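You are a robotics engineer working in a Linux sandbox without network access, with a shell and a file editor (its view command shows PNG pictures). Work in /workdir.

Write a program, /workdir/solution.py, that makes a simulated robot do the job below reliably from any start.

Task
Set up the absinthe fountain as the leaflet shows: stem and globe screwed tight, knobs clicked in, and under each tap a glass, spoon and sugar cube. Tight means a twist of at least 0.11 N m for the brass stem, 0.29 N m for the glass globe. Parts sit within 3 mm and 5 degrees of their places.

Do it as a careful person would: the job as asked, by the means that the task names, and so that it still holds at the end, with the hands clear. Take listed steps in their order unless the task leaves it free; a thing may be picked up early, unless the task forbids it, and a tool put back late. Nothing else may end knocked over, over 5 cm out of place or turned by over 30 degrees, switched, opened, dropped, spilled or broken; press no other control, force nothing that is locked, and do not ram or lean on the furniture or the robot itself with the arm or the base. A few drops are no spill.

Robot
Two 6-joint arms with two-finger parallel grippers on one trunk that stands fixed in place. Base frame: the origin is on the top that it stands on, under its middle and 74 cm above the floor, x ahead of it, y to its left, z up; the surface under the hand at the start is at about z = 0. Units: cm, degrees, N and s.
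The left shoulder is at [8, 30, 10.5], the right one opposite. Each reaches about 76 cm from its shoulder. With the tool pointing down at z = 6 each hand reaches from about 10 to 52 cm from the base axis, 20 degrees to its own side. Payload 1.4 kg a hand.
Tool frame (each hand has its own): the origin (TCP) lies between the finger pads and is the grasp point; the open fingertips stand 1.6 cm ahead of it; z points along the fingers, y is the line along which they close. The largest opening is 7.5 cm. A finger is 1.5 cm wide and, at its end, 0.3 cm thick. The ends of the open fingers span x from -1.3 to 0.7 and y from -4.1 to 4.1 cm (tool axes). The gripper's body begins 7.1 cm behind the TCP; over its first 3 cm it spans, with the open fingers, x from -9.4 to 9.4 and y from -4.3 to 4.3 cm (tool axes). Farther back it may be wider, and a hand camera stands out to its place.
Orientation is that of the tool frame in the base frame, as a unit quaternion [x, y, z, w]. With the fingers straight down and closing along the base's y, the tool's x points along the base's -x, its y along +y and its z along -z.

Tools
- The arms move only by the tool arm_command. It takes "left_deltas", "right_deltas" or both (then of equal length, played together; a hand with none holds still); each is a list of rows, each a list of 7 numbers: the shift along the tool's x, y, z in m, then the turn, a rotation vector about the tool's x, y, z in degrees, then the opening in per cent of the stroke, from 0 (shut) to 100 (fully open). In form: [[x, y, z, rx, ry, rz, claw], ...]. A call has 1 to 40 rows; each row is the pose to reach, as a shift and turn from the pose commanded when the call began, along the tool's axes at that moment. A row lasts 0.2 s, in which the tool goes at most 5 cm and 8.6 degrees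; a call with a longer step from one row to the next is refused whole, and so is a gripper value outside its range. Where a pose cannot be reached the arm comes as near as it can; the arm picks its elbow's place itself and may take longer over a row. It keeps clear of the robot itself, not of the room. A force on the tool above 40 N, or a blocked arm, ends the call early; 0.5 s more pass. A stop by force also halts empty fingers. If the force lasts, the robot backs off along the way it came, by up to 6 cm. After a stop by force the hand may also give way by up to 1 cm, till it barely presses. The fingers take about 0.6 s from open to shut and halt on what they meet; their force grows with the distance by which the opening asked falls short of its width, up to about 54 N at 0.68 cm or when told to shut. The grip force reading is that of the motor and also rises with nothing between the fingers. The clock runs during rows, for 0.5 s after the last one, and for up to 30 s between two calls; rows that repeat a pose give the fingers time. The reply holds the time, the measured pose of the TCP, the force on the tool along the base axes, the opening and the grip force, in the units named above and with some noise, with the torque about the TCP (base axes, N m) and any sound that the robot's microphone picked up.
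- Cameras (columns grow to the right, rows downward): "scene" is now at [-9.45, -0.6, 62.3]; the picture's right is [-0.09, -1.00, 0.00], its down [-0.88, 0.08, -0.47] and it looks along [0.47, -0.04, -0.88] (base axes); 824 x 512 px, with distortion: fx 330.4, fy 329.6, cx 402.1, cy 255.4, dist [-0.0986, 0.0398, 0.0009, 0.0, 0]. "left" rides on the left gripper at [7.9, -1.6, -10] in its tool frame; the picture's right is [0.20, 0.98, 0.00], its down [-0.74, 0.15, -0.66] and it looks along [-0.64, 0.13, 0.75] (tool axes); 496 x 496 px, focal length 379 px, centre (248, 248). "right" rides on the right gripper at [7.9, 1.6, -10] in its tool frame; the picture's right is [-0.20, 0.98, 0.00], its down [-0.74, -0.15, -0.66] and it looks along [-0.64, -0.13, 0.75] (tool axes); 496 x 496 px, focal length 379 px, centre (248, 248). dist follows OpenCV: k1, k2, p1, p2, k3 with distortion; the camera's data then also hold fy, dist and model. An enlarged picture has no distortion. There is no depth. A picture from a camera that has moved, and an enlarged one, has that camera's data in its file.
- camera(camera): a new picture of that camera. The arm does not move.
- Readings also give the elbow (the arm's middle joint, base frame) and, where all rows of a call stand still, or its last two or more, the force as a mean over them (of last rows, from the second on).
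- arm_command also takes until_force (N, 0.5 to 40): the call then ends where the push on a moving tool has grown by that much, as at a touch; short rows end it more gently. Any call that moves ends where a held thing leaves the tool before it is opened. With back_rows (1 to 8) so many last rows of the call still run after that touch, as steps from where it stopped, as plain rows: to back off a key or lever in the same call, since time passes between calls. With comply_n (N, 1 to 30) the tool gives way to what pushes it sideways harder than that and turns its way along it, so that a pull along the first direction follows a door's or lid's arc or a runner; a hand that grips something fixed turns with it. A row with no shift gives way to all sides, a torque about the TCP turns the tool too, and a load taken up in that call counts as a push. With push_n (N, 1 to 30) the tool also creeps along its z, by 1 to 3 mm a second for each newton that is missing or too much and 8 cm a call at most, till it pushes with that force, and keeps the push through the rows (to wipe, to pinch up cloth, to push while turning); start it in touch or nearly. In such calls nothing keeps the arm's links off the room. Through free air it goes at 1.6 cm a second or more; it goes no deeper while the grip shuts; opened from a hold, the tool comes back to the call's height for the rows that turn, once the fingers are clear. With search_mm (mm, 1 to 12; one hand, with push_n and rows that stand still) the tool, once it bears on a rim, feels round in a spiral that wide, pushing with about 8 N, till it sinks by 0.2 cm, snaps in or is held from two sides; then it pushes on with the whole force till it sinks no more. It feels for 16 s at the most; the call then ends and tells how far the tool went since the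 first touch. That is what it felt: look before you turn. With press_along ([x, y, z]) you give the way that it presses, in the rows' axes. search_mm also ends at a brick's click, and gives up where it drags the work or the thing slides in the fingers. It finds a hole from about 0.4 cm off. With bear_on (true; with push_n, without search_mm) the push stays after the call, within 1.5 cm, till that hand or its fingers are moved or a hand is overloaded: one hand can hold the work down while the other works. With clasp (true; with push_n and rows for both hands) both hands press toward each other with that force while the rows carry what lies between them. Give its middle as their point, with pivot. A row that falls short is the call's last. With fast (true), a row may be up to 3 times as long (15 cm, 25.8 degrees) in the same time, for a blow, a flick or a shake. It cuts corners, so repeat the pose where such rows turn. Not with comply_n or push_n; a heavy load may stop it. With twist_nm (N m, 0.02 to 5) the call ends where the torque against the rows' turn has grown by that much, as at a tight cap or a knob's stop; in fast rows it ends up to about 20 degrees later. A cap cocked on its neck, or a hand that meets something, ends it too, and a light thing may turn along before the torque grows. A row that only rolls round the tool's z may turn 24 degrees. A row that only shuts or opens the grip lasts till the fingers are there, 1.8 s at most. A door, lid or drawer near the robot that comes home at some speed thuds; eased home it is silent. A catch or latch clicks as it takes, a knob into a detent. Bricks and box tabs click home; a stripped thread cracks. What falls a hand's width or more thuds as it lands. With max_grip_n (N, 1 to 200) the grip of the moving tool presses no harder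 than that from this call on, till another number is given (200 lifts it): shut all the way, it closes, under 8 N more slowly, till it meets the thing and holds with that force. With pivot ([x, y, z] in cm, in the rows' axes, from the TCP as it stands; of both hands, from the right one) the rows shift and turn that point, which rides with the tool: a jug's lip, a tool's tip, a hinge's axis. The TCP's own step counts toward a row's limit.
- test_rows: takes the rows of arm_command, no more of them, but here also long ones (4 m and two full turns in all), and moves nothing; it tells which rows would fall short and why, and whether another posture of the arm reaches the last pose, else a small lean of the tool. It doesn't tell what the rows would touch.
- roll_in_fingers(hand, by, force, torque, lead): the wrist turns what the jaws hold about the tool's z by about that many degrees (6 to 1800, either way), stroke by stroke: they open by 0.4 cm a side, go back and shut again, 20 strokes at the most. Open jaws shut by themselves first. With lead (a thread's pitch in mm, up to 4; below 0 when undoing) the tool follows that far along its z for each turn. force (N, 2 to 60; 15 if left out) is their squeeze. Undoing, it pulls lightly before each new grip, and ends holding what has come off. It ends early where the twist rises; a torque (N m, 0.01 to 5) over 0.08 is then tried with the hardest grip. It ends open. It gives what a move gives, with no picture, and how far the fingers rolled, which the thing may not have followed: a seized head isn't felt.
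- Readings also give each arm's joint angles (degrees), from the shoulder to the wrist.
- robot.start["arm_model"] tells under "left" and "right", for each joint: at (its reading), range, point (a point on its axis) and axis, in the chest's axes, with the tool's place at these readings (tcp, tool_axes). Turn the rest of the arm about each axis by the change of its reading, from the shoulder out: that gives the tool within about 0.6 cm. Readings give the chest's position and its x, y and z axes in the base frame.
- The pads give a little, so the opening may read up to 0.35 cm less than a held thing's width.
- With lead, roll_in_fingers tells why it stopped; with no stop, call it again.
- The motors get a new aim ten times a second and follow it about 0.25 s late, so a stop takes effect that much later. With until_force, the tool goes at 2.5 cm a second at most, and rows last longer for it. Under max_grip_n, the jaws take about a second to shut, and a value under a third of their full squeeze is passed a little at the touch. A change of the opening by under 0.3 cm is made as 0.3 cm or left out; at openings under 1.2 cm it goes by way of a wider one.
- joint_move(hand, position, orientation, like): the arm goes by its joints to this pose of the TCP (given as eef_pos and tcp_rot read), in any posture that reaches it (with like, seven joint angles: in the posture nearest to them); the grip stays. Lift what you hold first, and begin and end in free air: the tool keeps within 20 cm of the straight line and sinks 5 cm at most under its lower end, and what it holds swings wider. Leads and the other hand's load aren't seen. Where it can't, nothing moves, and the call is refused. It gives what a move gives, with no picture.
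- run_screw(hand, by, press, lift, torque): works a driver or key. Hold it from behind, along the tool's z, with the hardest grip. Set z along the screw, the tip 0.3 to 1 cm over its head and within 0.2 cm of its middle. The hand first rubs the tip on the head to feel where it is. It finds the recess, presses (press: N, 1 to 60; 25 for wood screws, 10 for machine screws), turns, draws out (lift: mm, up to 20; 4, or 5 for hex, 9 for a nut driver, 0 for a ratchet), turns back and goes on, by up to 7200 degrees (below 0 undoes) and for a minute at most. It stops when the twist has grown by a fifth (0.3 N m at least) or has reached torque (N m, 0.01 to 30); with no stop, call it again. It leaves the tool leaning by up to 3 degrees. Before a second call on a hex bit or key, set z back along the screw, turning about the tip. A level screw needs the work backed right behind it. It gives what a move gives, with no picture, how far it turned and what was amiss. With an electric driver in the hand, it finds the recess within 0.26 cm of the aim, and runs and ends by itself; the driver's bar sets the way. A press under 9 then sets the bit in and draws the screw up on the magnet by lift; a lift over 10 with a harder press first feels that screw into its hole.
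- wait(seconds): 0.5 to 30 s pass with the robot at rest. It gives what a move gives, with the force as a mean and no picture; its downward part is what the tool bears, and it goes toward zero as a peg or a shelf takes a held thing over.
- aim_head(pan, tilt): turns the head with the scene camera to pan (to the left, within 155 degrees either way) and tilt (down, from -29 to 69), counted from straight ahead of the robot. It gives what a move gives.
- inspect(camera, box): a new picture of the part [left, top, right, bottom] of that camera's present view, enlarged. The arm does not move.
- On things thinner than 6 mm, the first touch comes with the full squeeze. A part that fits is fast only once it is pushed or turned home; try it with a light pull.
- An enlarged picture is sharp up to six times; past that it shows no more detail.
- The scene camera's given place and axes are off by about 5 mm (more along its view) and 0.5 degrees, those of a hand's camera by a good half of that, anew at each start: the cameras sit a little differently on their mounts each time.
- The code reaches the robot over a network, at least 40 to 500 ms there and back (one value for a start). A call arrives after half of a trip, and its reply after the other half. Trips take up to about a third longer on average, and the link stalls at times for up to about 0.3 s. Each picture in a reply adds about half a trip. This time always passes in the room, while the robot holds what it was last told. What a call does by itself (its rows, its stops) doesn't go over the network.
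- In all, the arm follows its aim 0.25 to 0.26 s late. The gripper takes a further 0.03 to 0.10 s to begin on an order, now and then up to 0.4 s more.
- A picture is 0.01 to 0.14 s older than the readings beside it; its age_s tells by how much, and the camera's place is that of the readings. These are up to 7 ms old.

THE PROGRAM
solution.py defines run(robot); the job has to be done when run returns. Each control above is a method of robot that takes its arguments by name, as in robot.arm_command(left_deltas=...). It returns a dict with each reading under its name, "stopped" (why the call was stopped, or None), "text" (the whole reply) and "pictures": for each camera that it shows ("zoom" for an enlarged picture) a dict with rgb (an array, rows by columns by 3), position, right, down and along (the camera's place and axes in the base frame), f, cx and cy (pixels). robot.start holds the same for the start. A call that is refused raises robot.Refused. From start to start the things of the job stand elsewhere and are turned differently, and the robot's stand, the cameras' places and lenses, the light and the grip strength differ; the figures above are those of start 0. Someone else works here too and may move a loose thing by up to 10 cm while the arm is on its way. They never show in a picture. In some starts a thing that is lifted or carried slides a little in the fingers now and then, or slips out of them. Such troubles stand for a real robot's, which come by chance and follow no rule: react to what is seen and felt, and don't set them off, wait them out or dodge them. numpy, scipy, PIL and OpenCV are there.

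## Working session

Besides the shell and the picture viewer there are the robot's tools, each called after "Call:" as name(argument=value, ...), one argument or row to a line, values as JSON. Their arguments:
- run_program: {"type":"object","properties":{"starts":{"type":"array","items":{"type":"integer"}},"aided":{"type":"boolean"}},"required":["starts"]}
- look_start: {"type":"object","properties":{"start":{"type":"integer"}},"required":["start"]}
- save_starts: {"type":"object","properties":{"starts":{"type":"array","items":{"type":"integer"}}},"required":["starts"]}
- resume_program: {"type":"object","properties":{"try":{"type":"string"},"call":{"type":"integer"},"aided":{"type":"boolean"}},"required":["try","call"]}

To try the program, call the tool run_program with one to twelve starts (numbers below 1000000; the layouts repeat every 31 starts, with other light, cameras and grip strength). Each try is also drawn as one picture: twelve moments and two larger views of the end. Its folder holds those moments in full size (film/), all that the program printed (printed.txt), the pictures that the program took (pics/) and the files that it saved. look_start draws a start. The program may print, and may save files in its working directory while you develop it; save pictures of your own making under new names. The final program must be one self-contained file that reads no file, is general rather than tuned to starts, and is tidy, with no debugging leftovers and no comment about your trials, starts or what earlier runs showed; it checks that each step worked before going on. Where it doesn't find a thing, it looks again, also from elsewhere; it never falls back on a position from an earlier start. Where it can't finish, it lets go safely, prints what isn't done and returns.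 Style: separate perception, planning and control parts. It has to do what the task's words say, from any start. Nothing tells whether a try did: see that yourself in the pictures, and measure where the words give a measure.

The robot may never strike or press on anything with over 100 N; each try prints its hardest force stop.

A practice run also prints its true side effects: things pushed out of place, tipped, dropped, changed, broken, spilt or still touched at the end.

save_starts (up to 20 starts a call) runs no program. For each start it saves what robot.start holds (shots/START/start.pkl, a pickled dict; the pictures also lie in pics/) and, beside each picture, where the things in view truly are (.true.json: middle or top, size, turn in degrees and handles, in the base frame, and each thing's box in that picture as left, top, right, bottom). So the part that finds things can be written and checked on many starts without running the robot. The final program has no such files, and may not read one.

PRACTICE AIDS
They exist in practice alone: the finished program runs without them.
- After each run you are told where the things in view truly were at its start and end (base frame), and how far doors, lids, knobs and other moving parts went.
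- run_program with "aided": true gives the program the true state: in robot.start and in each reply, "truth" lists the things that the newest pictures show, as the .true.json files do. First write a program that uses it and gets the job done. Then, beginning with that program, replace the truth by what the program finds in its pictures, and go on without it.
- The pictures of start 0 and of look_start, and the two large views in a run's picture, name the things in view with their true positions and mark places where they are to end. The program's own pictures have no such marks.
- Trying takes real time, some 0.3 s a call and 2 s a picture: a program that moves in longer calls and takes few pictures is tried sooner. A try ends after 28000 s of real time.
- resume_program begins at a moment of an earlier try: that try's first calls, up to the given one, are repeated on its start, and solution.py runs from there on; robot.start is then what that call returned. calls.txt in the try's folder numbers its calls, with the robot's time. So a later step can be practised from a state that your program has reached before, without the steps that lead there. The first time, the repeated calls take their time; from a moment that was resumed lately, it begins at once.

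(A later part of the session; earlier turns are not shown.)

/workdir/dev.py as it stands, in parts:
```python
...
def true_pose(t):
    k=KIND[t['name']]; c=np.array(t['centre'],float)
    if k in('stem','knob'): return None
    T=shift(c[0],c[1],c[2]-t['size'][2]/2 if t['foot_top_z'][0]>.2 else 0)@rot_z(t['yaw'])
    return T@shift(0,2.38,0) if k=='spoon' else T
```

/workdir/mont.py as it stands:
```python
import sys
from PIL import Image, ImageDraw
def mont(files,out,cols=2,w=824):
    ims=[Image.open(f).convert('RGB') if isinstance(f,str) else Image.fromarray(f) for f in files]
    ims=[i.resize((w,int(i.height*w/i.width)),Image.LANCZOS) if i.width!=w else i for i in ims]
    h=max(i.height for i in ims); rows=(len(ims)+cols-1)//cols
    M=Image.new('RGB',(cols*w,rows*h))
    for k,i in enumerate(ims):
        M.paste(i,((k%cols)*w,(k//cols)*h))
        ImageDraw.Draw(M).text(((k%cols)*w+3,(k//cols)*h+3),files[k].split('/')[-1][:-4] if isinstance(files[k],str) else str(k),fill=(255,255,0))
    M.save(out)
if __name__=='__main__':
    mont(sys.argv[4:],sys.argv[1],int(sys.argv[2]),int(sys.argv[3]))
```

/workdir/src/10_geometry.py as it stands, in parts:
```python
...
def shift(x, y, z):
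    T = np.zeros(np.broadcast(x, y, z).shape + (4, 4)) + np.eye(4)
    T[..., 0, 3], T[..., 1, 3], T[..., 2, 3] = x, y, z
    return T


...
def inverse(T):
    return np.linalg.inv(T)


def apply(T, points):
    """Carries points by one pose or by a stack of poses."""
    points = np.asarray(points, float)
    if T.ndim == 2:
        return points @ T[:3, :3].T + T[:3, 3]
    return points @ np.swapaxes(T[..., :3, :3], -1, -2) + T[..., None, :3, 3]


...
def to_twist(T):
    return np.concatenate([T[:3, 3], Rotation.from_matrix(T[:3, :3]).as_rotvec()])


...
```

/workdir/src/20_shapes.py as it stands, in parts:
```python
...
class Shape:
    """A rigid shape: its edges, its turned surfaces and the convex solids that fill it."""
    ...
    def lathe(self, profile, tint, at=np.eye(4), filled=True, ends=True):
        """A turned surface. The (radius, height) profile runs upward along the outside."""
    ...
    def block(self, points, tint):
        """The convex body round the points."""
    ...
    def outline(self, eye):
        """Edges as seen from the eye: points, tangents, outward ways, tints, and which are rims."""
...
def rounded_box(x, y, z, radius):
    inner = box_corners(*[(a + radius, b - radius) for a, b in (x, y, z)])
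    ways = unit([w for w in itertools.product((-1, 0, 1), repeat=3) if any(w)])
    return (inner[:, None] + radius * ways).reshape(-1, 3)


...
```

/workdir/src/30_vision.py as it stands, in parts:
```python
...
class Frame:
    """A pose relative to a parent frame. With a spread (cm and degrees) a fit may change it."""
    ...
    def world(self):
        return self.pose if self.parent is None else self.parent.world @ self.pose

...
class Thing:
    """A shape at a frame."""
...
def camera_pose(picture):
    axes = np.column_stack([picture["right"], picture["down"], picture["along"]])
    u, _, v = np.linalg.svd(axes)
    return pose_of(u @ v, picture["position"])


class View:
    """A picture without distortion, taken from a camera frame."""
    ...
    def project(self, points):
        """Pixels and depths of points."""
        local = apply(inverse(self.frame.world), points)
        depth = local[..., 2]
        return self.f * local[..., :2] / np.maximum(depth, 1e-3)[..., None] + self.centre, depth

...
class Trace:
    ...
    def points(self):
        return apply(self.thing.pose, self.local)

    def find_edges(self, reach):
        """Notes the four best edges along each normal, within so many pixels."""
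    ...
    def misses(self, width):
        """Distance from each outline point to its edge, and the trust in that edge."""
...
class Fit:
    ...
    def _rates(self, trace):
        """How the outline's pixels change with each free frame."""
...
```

View /workdir/pics/a.png

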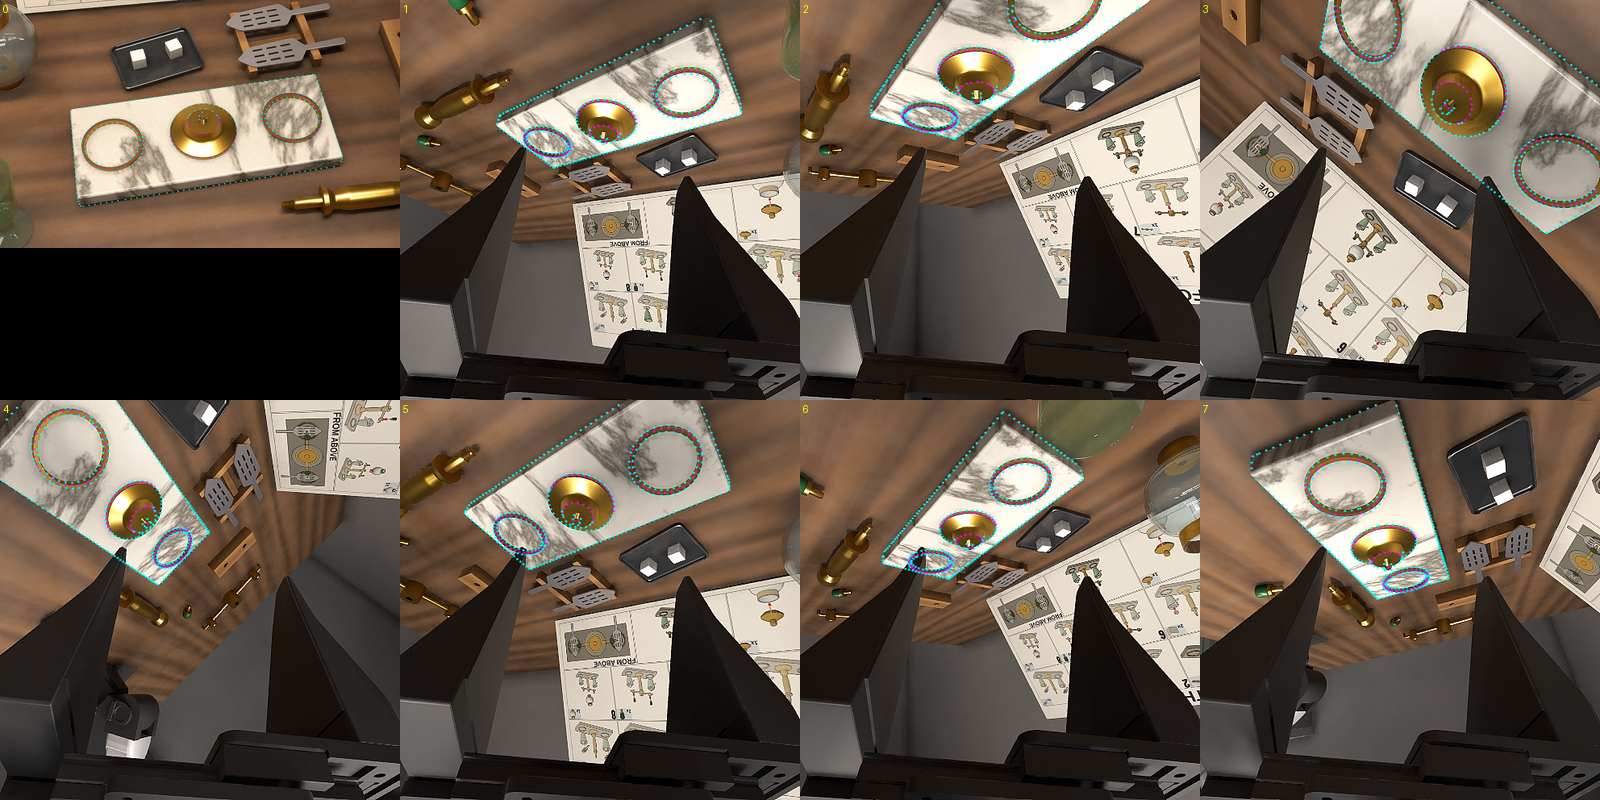

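```bash
cd /workdir; cat > exp/shapefit.py <<'EOF'
from dev import *
from scipy.spatial import cKDTree
def refine(build,p0,sig,jobs,kind,rounds=3,verbose=True):
    """jobs: callables giving (pairs, others); shapes of `kind` are rebuilt from p"""
    p=np.array(p0,float); sig=np.broadcast_to(sig,p.shape)
    for r in range(rounds):
        S=build(p); pert=[build(p+.02*np.eye(len(p))[i]) for i in range(len(p))]
        H=np.diag(1/sig**2); g=(p0-p)/sig**2; sup=[]
        for pairs,others in jobs:
            for t in list(others)+[t for _,t in pairs]:
                if t.kind==kind: t.shape=S
            f=Fit(pairs,others,least_support=.3)
            n=len(f.prior); A=np.zeros((n+len(p),)*2); A[:n,:n]=f.prior; b=np.zeros(n+len(p))
            b[:n]=-f.prior@np.concatenate([to_twist(inverse(x.expected)@x.pose) for x in f.frames])
            for t in f.traces:
                t.find_edges(10*t.noise); miss,trust=t.misses(t.noise*(3 if r==0 else 2 if r<rounds-1 else 1.4))
                J=(f._rates(t)*t.normals[:,:,None]).sum(1); K=np.zeros((len(t),len(p)))
                if t.thing.kind==kind:
                    sup.append(t.support); T=t.thing.pose; eye=apply(inverse(T),t.view.frame.world[:3,3]); u0=t.view.project(t.points())[0]
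                    r0=S.outline(eye); tan=r0[cKDTree(r0[:,:3]).query(t.local)[1],3:6]
                    for i,Q in enumerate(pert):
                        rows=Q.outline(eye); d,j=cKDTree(rows[:,:3]).query(t.local); dv=rows[j,:3]-t.local; dv-=tan*(dv*tan).sum(1)[:,None]
                        k=((t.view.project(apply(T,t.local+dv))[0]-u0)*t.normals).sum(1)/.02
                        K[:,i]=np.where(np.abs(k)<2*t.scale,k,0)
                J=np.hstack([J,K]); w=trust*min(1,40/len(t))/t.noise**2
                A+=J.T@(w[:,None]*J); b+=J.T@(w*miss)
            X=np.linalg.solve(A[:n,:n],np.c_[A[:n,n:],b[:n]])
            H+=A[n:,n:]-A[n:,:n]@X[:,:-1]; g+=b[n:]-A[n:,:n]@X[:,-1]
        p=p+np.linalg.solve(H,g)
        if verbose: print(kind,len(sup),'support %.2f'%np.mean(sup),p)
    print('  sd',np.sqrt(np.diag(np.linalg.inv(H))))
    return p
EOF
cat > exp/f2.py <<'EOF'
from shapefit import *
def build(p):
    top,rad,bot,fr,fh,kr,kz,tr,tz,rx,ro,ri,rh,sr,st=p
    s=Shape(0.2).block(rounded_box((-14, 14), (-5.75, 5.75), (bot, top), rad), "white")
    s.lathe([(0, top), (fr, top), (fr, fh), (kr, kz), (tr, tz), (0, tz)], "brass")
    s.lathe([(sr, tz), (sr, st), (0, st)], "brass")
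    for x in (-rx, rx):
        s.lathe([(ri, top), (ro, top), (ro, rh), (ri, rh), (ri, top), (ro, top)], "brass", shift(x, 0, 0), filled=False)
    return s
jobs=[]
for s in (3,10,1):
    truth,scene,heads,out=pickle.load(open(f'runs/006_start{s}/out.pkl','rb'))
    base=Thing('base',Frame(true_pose(truth[0])))
    for z in scene[1:3]: jobs.append(([(View(z,Frame(camera_pose(z),(.8,.8))),base)],[]))
    for h,T,q,cmd,z,k in [o for o in out if o[5]=='r'][::3]:
        jobs.append(([(View(z,Frame(inverse(T)@camera_pose(z),None,Frame(T,(.9,3)))),base)],[]))
out,lf=pickle.load(open('runs/008_start3/out.pkl','rb'))
base=Thing('base',Frame(true_pose(out[0][0])))
for k in (0,2):
    t,cc,z=out[k]; F=Frame(camera_pose(cc),(.9,3)); jobs.append(([(View(cc,F),base),(View(z,F),base)],[]))
p0=np.array([2,.25,0,3.6,2.3,2,3.1,1.65,4,9.8,3.25,2.95,2.5,.38,5.1]); sig=np.full(15,.2); sig[-1]=.01
refine(build,p0,sig,jobs,'base',4)
EOF
time python3 exp/f2.py
```

```text
base 55 support 0.70 [2.02 0.21 0.2  3.57 2.32 1.89 3.13 1.61 3.98 9.82 3.21 2.94 2.48 0.35 5.09]
base 55 support 0.78 [2.05 0.2  0.29 3.56 2.35 1.85 3.15 1.59 3.97 9.82 3.21 2.92 2.48 0.34 5.08]
base 55 support 0.80 [2.07 0.21 0.34 3.56 2.39 1.84 3.17 1.59 3.98 9.82 3.21 2.91 2.49 0.34 5.09]
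base 55 support 0.81 [2.09 0.21 0.36 3.56 2.42 1.82 3.18 1.58 3.99 9.82 3.21 2.91 2.49 0.34 5.09]
  sd [0.01 0.01 0.01 0.   0.01 0.02 0.03 0.01 0.01 0.01 0.   0.   0.01 0.01 0.01]
real	0m29.844s
user	0m55.146s
sys	0m1.946s
```

```bash
cd /workdir; ls; wc -l src/*.py exp/*.py dev.py; cat src/00_head.py src/10_geometry.py src/20_shapes.py
```

```text
dev.py
exp
mont.py
pics
runs
shots
show_truth.py
solution.py
src
start0
   13 src/00_head.py
   99 src/10_geometry.py
  255 src/20_shapes.py
  308 src/30_vision.py
   87 src/kin0.py
   28 exp/e1.py
   28 exp/e2.py
   39 exp/e3.py
   39 exp/e4.py
   12 exp/f1.py
   22 exp/f2.py
   32 exp/shapefit.py
   27 exp/v2.py
   18 exp/v3.py
   10 exp/v4.py
    9 exp/v5.py
   22 dev.py
 1048 total
"""Sets up the absinthe fountain with a two-armed robot.

The file has five parts: geometry, the shapes of the things, perception (outlines of known
shapes fitted to pictures), planning (kinematics, clearance, grasps, paths) and control (moves
steered by the cameras), followed by the leaflet's steps. Units are cm, degrees and N.
"""
import itertools
import math

import cv2
import numpy as np
from scipy.spatial import ConvexHull
from scipy.spatial.transform import Rotation


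# ------------------------------------------------------------------------------------------------
# Geometry
# ------------------------------------------------------------------------------------------------

UP = np.array([0.0, 0.0, 1.0])


def spin(axis, degrees):
    """4x4 turn about coordinate axis 0, 1 or 2; an array of angles gives an array of turns."""
    angle = np.radians(degrees)
    i, j = (axis + 1) % 3, (axis + 2) % 3
    T = np.zeros(np.shape(angle) + (4, 4))
    T[..., axis, axis] = T[..., 3, 3] = 1
    T[..., i, i] = T[..., j, j] = np.cos(angle)
    T[..., j, i] = np.sin(angle)
    T[..., i, j] = -np.sin(angle)
    return T


def rot_x(degrees):
    return spin(0, degrees)


def rot_y(degrees):
    return spin(1, degrees)


def rot_z(degrees):
    return spin(2, degrees)


def shift(x, y, z):
    T = np.zeros(np.broadcast(x, y, z).shape + (4, 4)) + np.eye(4)
    T[..., 0, 3], T[..., 1, 3], T[..., 2, 3] = x, y, z
    return T


def pose_of(rotation, position):
    T = np.eye(4)
    T[:3, :3], T[:3, 3] = rotation, position
    return T


def inverse(T):
    return np.linalg.inv(T)


def apply(T, points):
    """Carries points by one pose or by a stack of poses."""
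    points = np.asarray(points, float)
    if T.ndim == 2:
        return points @ T[:3, :3].T + T[:3, 3]
    return points @ np.swapaxes(T[..., :3, :3], -1, -2) + T[..., None, :3, 3]


def from_twist(twist):
    """Pose from a shift and a rotation vector in radians."""
    return pose_of(cv2.Rodrigues(np.array(twist[3:], float))[0], twist[:3])


def to_twist(T):
    return np.concatenate([T[:3, 3], Rotation.from_matrix(T[:3, :3]).as_rotvec()])


def gap(A, B):
    """Distance and angle between two poses."""
    cosine = (np.sum(A[:3, :3] * B[:3, :3]) - 1) / 2
    return norm(A[:3, 3] - B[:3, 3]), math.degrees(math.acos(min(1.0, max(-1.0, cosine))))


def norm(v):
    return np.linalg.norm(v, axis=-1)


def unit(v):
    v = np.asarray(v, float)
    return v / np.maximum(norm(v), 1e-12)[..., None]


def wrap(degrees, period=360):
    return (degrees + period / 2) % period - period / 2


def heading(v):
    return math.degrees(math.atan2(v[1], v[0]))


def lean(T):
    """Angle between a pose's z axis and the vertical."""
    return math.degrees(math.acos(min(1.0, max(-1.0, T[2, 2]))))


def straight(A, B, step=2.0, turn=6.0):
    """Poses along the straight way from A (left out) to B."""
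    twist = to_twist(inverse(A) @ B)
    count = int(max(norm(twist[:3]) / step, math.degrees(norm(twist[3:])) / turn)) + 1
    return [A @ from_twist(twist * i / count) for i in range(1, count + 1)]


# ------------------------------------------------------------------------------------------------
# Shapes
# ------------------------------------------------------------------------------------------------

# How the inside of an outline differs from what lies round it, as weights on log(R, G, B).
TINTS = {
    "none": (0.0, 0.0, 0.0),
    "brass": (0.45, 0.45, -0.9),
    "green": (-0.75, 0.85, -0.1),
    "white": (0.0, 0.35, 0.65),
    "steel": (-0.7, 0.1, 0.9),
    "clear": (-0.8, 0.0, 0.8),
    "dark": (-0.6, -0.4, -0.1),
    "wood": (0.7, 0.4, -0.4),
}
TINT_INDEX = {name: i for i, name in enumerate(TINTS)}
TINT_TABLE = np.array(list(TINTS.values()))


class Convex:
    """A convex solid, kept as half spaces."""

    def __init__(self, points):
        hull = ConvexHull(points)
        self.corners = hull.points[hull.vertices]
        self.planes = np.unique(hull.equations.round(4), axis=0)
        self.centre = (self.corners.min(0) + self.corners.max(0)) / 2
        self.radius = norm(self.corners - self.centre).max()

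    def distance(self, points):
        """Never more than the true distance; below zero inside."""
        return (points @ self.planes[:, :3].T + self.planes[:, 3]).max(-1)

    def hides(self, points, eye):
        """Which of the points lie behind this solid as seen from the eye."""
        rays = eye - points
        along = np.clip(((self.centre - points) * rays).sum(1) / (rays * rays).sum(1), 0, 1)
        hidden = norm(points + along[:, None] * rays - self.centre) < self.radius
        if hidden.any():
            height = points[hidden] @ self.planes[:, :3].T + self.planes[:, 3] + 0.03
            rate = rays[hidden] @ self.planes[:, :3].T
            rate[np.abs(rate) < 1e-9] = 1e-9
            enter = np.where(rate < 0, -height / rate, 0).max(1)
            leave = np.where(rate > 0, -height / rate, 1).min(1)
            hidden[hidden] = np.maximum(enter, 0) < np.minimum(leave, 1)
        return hidden


def box_corners(x, y, z):
    return np.array(list(itertools.product(x, y, z)), float)


def rod(a, b, radius, far_radius=None, sides=10):
    """Corners of a many-sided rod from a to b."""
    a, b = np.array(a, float), np.array(b, float)
    axis = unit(b - a)
    u = unit(np.cross(axis, [1, 0, 0] if abs(axis[0]) < 0.9 else [0, 1, 0]))
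    angle = np.arange(sides) * 2 * np.pi / sides
    ring = np.outer(np.cos(angle), u) + np.outer(np.sin(angle), np.cross(axis, u))
    return np.vstack([a + radius * ring, b + (radius if far_radius is None else far_radius) * ring])


class Shape:
    """A rigid shape: its edges, its turned surfaces and the convex solids that fill it."""

    def __init__(self, spacing=0.12):
        self.spacing = spacing
        self.edges = np.zeros((0, 14))   # point, tangent, two face normals, tint, kind
        self.lathes = []
        self.solids = []

    def _add_edges(self, points, tangent, first, second, tint, kind):
        columns = [np.broadcast_to(c, points.shape) for c in (points, tangent, first, second)]
        tail = np.broadcast_to([TINT_INDEX[tint], kind], (len(points), 2))
        self.edges = np.vstack([self.edges, np.hstack(columns + [tail])])

    def _add_line(self, a, b, first, second, tint, kind):
        count = round(norm(b - a) / self.spacing)
        if count:
            share = (np.arange(count)[:, None] + 0.5) / count
            self._add_edges(a + share * (b - a), unit(b - a), first, second, tint, kind)

    def solid(self, points):
        self.solids.append(Convex(points))
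        return self

    def lathe(self, profile, tint, at=np.eye(4), filled=True, ends=True):
        """A turned surface. The (radius, height) profile runs upward along the outside."""
        profile = np.array(profile, float)
        self.lathes.append((profile, at, TINT_INDEX[tint]))
        steps = unit(np.diff(profile, axis=0))
        normals = np.column_stack([steps[:, 1], -steps[:, 0]])
        for i in range(1, len(profile) - 1) if ends else ():
            (radius, height), before, after = profile[i], normals[i - 1], normals[i]
            convex = before[0] * after[1] - before[1] * after[0] > 0
            sharp = before @ after < math.cos(math.radians(50))
            angle = np.linspace(0, 2 * np.pi, max(12, int(6.3 * radius / self.spacing)), False)
            out = np.column_stack([np.cos(angle), np.sin(angle), 0 * angle])
            turned = [v @ at[:3, :3].T for v in (np.cross(UP, out), before[0] * out + before[1] * UP,
                                                 after[0] * out + after[1] * UP)]
            if convex or sharp:
                self._add_edges(apply(at, radius * out + height * UP), *turned, tint,
                                convex + 2 * sharp)
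        for (r0, z0), (r1, z1) in zip(profile, profile[1:]) if filled else ():
            if z1 > z0 + 0.05:
                self.solid(apply(at, rod([0, 0, z0], [0, 0, z1], max(r0, 0.01), max(r1, 0.01), 12)))
        return self

    def plate(self, outline, low, high, tint):
        """A flat piece with a counter-clockwise outline, or a slot with a clockwise one."""
        ring = np.column_stack([outline, np.zeros(len(outline))])
        sides = np.cross(unit(np.roll(ring, -1, 0) - ring), UP)
        for a, b, side, before in zip(ring, np.roll(ring, -1, 0), sides, np.roll(sides, 1, 0)):
            self._add_line(a + high * UP, b + high * UP, side, UP, tint, 3)
            self._add_line(a + low * UP, b + low * UP, side, -UP, tint, 3)
            self._add_line(a + low * UP, a + high * UP, side, before, tint, 3)
        return self

    def block(self, points, tint):
        """The convex body round the points."""
        hull = ConvexHull(points)
        for i, (corners, others) in enumerate(zip(hull.simplices, hull.neighbors)):
            for k, j in enumerate(others):
                first, second = hull.equations[i, :3], hull.equations[j, :3]
                if j > i and first @ second < 0.9999:
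                    a, b = hull.points[np.delete(corners, k)]
                    self._add_line(a, b, first, second, tint, 1 + 2 * (first @ second < 0.6))
        return self.solid(points)

    def outline(self, eye):
        """Edges as seen from the eye: points, tangents, outward ways, tints, and which are rims."""
        e = self.edges
        sight = eye - e[:, :3]
        first, second = (sight * e[:, 6:9]).sum(1) > 0, (sight * e[:, 9:12]).sum(1) > 0
        rim = (first != second) & (e[:, 13] % 2 == 1)
        keep = rim | (first & second & (e[:, 13] >= 2))
        e = e[keep]
        rows = [np.column_stack([e[:, :6], e[:, 6:9] + e[:, 9:12], e[:, 12], rim[keep]])]
        for profile, at, tint in self.lathes:
            x, y, z = apply(inverse(at), eye)
            for a, b in zip(profile, profile[1:]):
                count = round(norm(b - a) / self.spacing)
                nr, nz = unit([b[1] - a[1], a[0] - b[0]])
                if not count or nr < 0.05:
                    continue
                cosine = (a[0] - nz / nr * (z - a[1])) / max(math.hypot(x, y), 1e-6)
                for side in (1, -1) if abs(cosine) < 1 else ():
                    angle = math.atan2(y, x) + side * math.acos(cosine)
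                    plane = np.array([[math.cos(angle), math.sin(angle), 0], UP]) @ at[:3, :3].T
                    row = np.empty((count, 11))
                    share = (np.arange(count)[:, None] + 0.5) / count
                    row[:, :3] = (a + share * (b - a)) @ plane + at[:3, 3]
                    row[:, 3:] = [*(unit(b - a) @ plane), *(np.array([nr, nz]) @ plane), tint, 1]
                    rows.append(row)
        return np.vstack(rows)


def mirrored(half):
    """Counter-clockwise outline from its right half, given from the bottom up."""
    return half + [(-x, y) for x, y in reversed(half)]


def rounded_box(x, y, z, radius):
    inner = box_corners(*[(a + radius, b - radius) for a, b in (x, y, z)])
    ways = unit([w for w in itertools.product((-1, 0, 1), repeat=3) if any(w)])
    return (inner[:, None] + radius * ways).reshape(-1, 3)


SLAB_TOP, BOSS_TOP, STUD_TOP = 2.0, 4.0, 5.1   # heights on the base
RING_X = 9.8                                   # rings, from the base's middle
STEM_COLLAR, STEM_TOP = 12.3, 16.3
HUB_HEIGHT, SOCKET_X, SOCKET_TOP = 3.0, 7.5, 2.5
KNOB_PIN = 1.4
GLASS_HEIGHT, GLOBE_HEIGHT, LID_PLUG = 10.0, 11.2, 0.6
SPOON_THICKNESS, CUBE_SIZE = 0.2, 1.6
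REST_HEIGHT, DISH_FLOOR = 1.6, 0.4


def base_shape():
    shape = Shape(0.2).block(rounded_box((-14, 14), (-5.75, 5.75), (0, SLAB_TOP), 0.25), "white")
    shape.lathe([(0, 2), (3.6, 2), (3.6, 2.3), (2.0, 3.1), (1.65, BOSS_TOP), (0, BOSS_TOP)], "brass")
    shape.lathe([(0.38, BOSS_TOP), (0.38, STUD_TOP), (0, STUD_TOP)], "brass")
    for x in (-RING_X, RING_X):
        shape.lathe([(2.9, 2), (3.25, 2), (3.25, 2.5), (2.95, 2.5), (2.95, 2), (3.2, 2)], "brass",
                    shift(x, 0, 0), filled=False)
    return shape


def stem_shape():
    return Shape().lathe([(0, 0), (1.6, 0), (1.5, 1.4), (0.92, 2.35), (1.22, 5.1), (1.23, 9.7),
                          (0.9, 11.2), (1.48, 11.75), (1.48, STEM_COLLAR), (0.58, STEM_COLLAR),
                          (0.58, 15.15), (0.38, 15.3), (0.38, STEM_TOP), (0, STEM_TOP)], "brass")


def crossarm_shape():
    shape = Shape().lathe([(0, 0), (1.6, 0), (1.6, HUB_HEIGHT), (0, HUB_HEIGHT)], "brass")
    for turn in (rot_z(0), rot_z(180)):
        socket = turn @ shift(SOCKET_X, 0, 0)
        shape.lathe([(0, 0.2), (0.6, 0.2), (1.0, 0.6), (1.0, SOCKET_TOP), (0, SOCKET_TOP)], "brass",
                    socket)
        tube = turn @ shift(0, 0, 1.5) @ rot_y(90)
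        shape.lathe([(0.48, 1.6), (0.48, SOCKET_X - 1)], "brass", tube, ends=False)
        shape.lathe([(0.3, SOCKET_X + 1), (0.3, 9.5)], "brass", tube, ends=False)
        shape.lathe([(0, 0.5), (0.3, 0.5), (0.3, 1.3)], "brass", turn @ shift(RING_X, 0, 0))
    return shape


def knob_shape():
    shape = Shape(0.06)
    shape.lathe([(0, 0), (0.2, 0), (0.38, 0.25), (0.38, KNOB_PIN), (0.8, KNOB_PIN), (0.8, 1.8),
                 (0.7, 1.8)], "brass")
    return shape.lathe([(0.7, 1.8), (0.85, 2.1), (0.9, 3.1), (0.65, 3.5), (0, 3.6)], "green")


def glass_shape():
    return Shape().lathe([(0, 0), (2.5, 0), (2.5, 0.25), (0.8, 1.0), (0.72, 2.7), (1.0, 3.2),
                          (1.75, 4.1), (2.1, 5.5), (2.5, 7.8), (2.9, GLASS_HEIGHT),
                          (0, GLASS_HEIGHT)], "green")


def globe_shape():
    shape = Shape().lathe([(0, 0), (2.2, 0), (1.9, 1.6), (1.5, 1.6)], "brass")
    shape.lathe([(1.9, 1.6), (3.3, 2.2), (4.4, 3.6), (4.8, 5.4), (4.5, 7.2), (3.6, 8.5), (2.6, 9.2),
                 (2.6, 9.7)], "clear")
    return shape.lathe([(2.5, 9.7), (2.72, 9.7), (2.72, GLOBE_HEIGHT), (0, GLOBE_HEIGHT)], "brass")


def lid_shape():
    return Shape(0.1).lathe([(0, 0), (2.2, 0), (2.25, LID_PLUG), (2.8, LID_PLUG), (2.8, 0.9),
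                             (1.7, 1.7), (0.55, 2.1), (0.78, 2.6), (0.8, 3.4), (0.5, 3.8), (0, 3.8)],
                            "brass")


def spoon_shape():
    """The origin is under the middle of the slots; the tip points along y."""
    handle = [(0.3, -8.92), (0.54, -8.6), (0.4, -4.0)]
    blade = [(0.4, -4.0), (1.7, -3.1), (1.78, -2.7), (1.52, 2.4), (1.35, 2.8), (0.15, 4.17)]
    shape = Shape(0.1).plate(mirrored(handle + blade[1:]), 0, SPOON_THICKNESS, "steel")
    for x, y in itertools.product((-0.9, 0, 0.9), (-1.8, -0.1, 1.6)):
        slot = [(x - 0.13, y - 0.6), (x - 0.13, y + 0.6), (x + 0.13, y + 0.6), (x + 0.13, y - 0.6)]
        shape.plate(slot, SPOON_THICKNESS - 0.01, SPOON_THICKNESS, "none")
    for half in (handle, blade):
        shape.solid([(x, y, z) for x, y in mirrored(half) for z in (0, SPOON_THICKNESS)])
    return shape


def cube_shape():
    return Shape(0.08).block(box_corners((-0.78, 0.78), (-0.78, 0.78), (0.02, 1.58)), "white")


SHAPES = {"base": base_shape(), "stem": stem_shape(), "crossarm": crossarm_shape(),
          "knob": knob_shape(), "glass": glass_shape(), "globe": globe_shape(), "lid": lid_shape(),
          "spoon": spoon_shape(), "cube": cube_shape()}
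```

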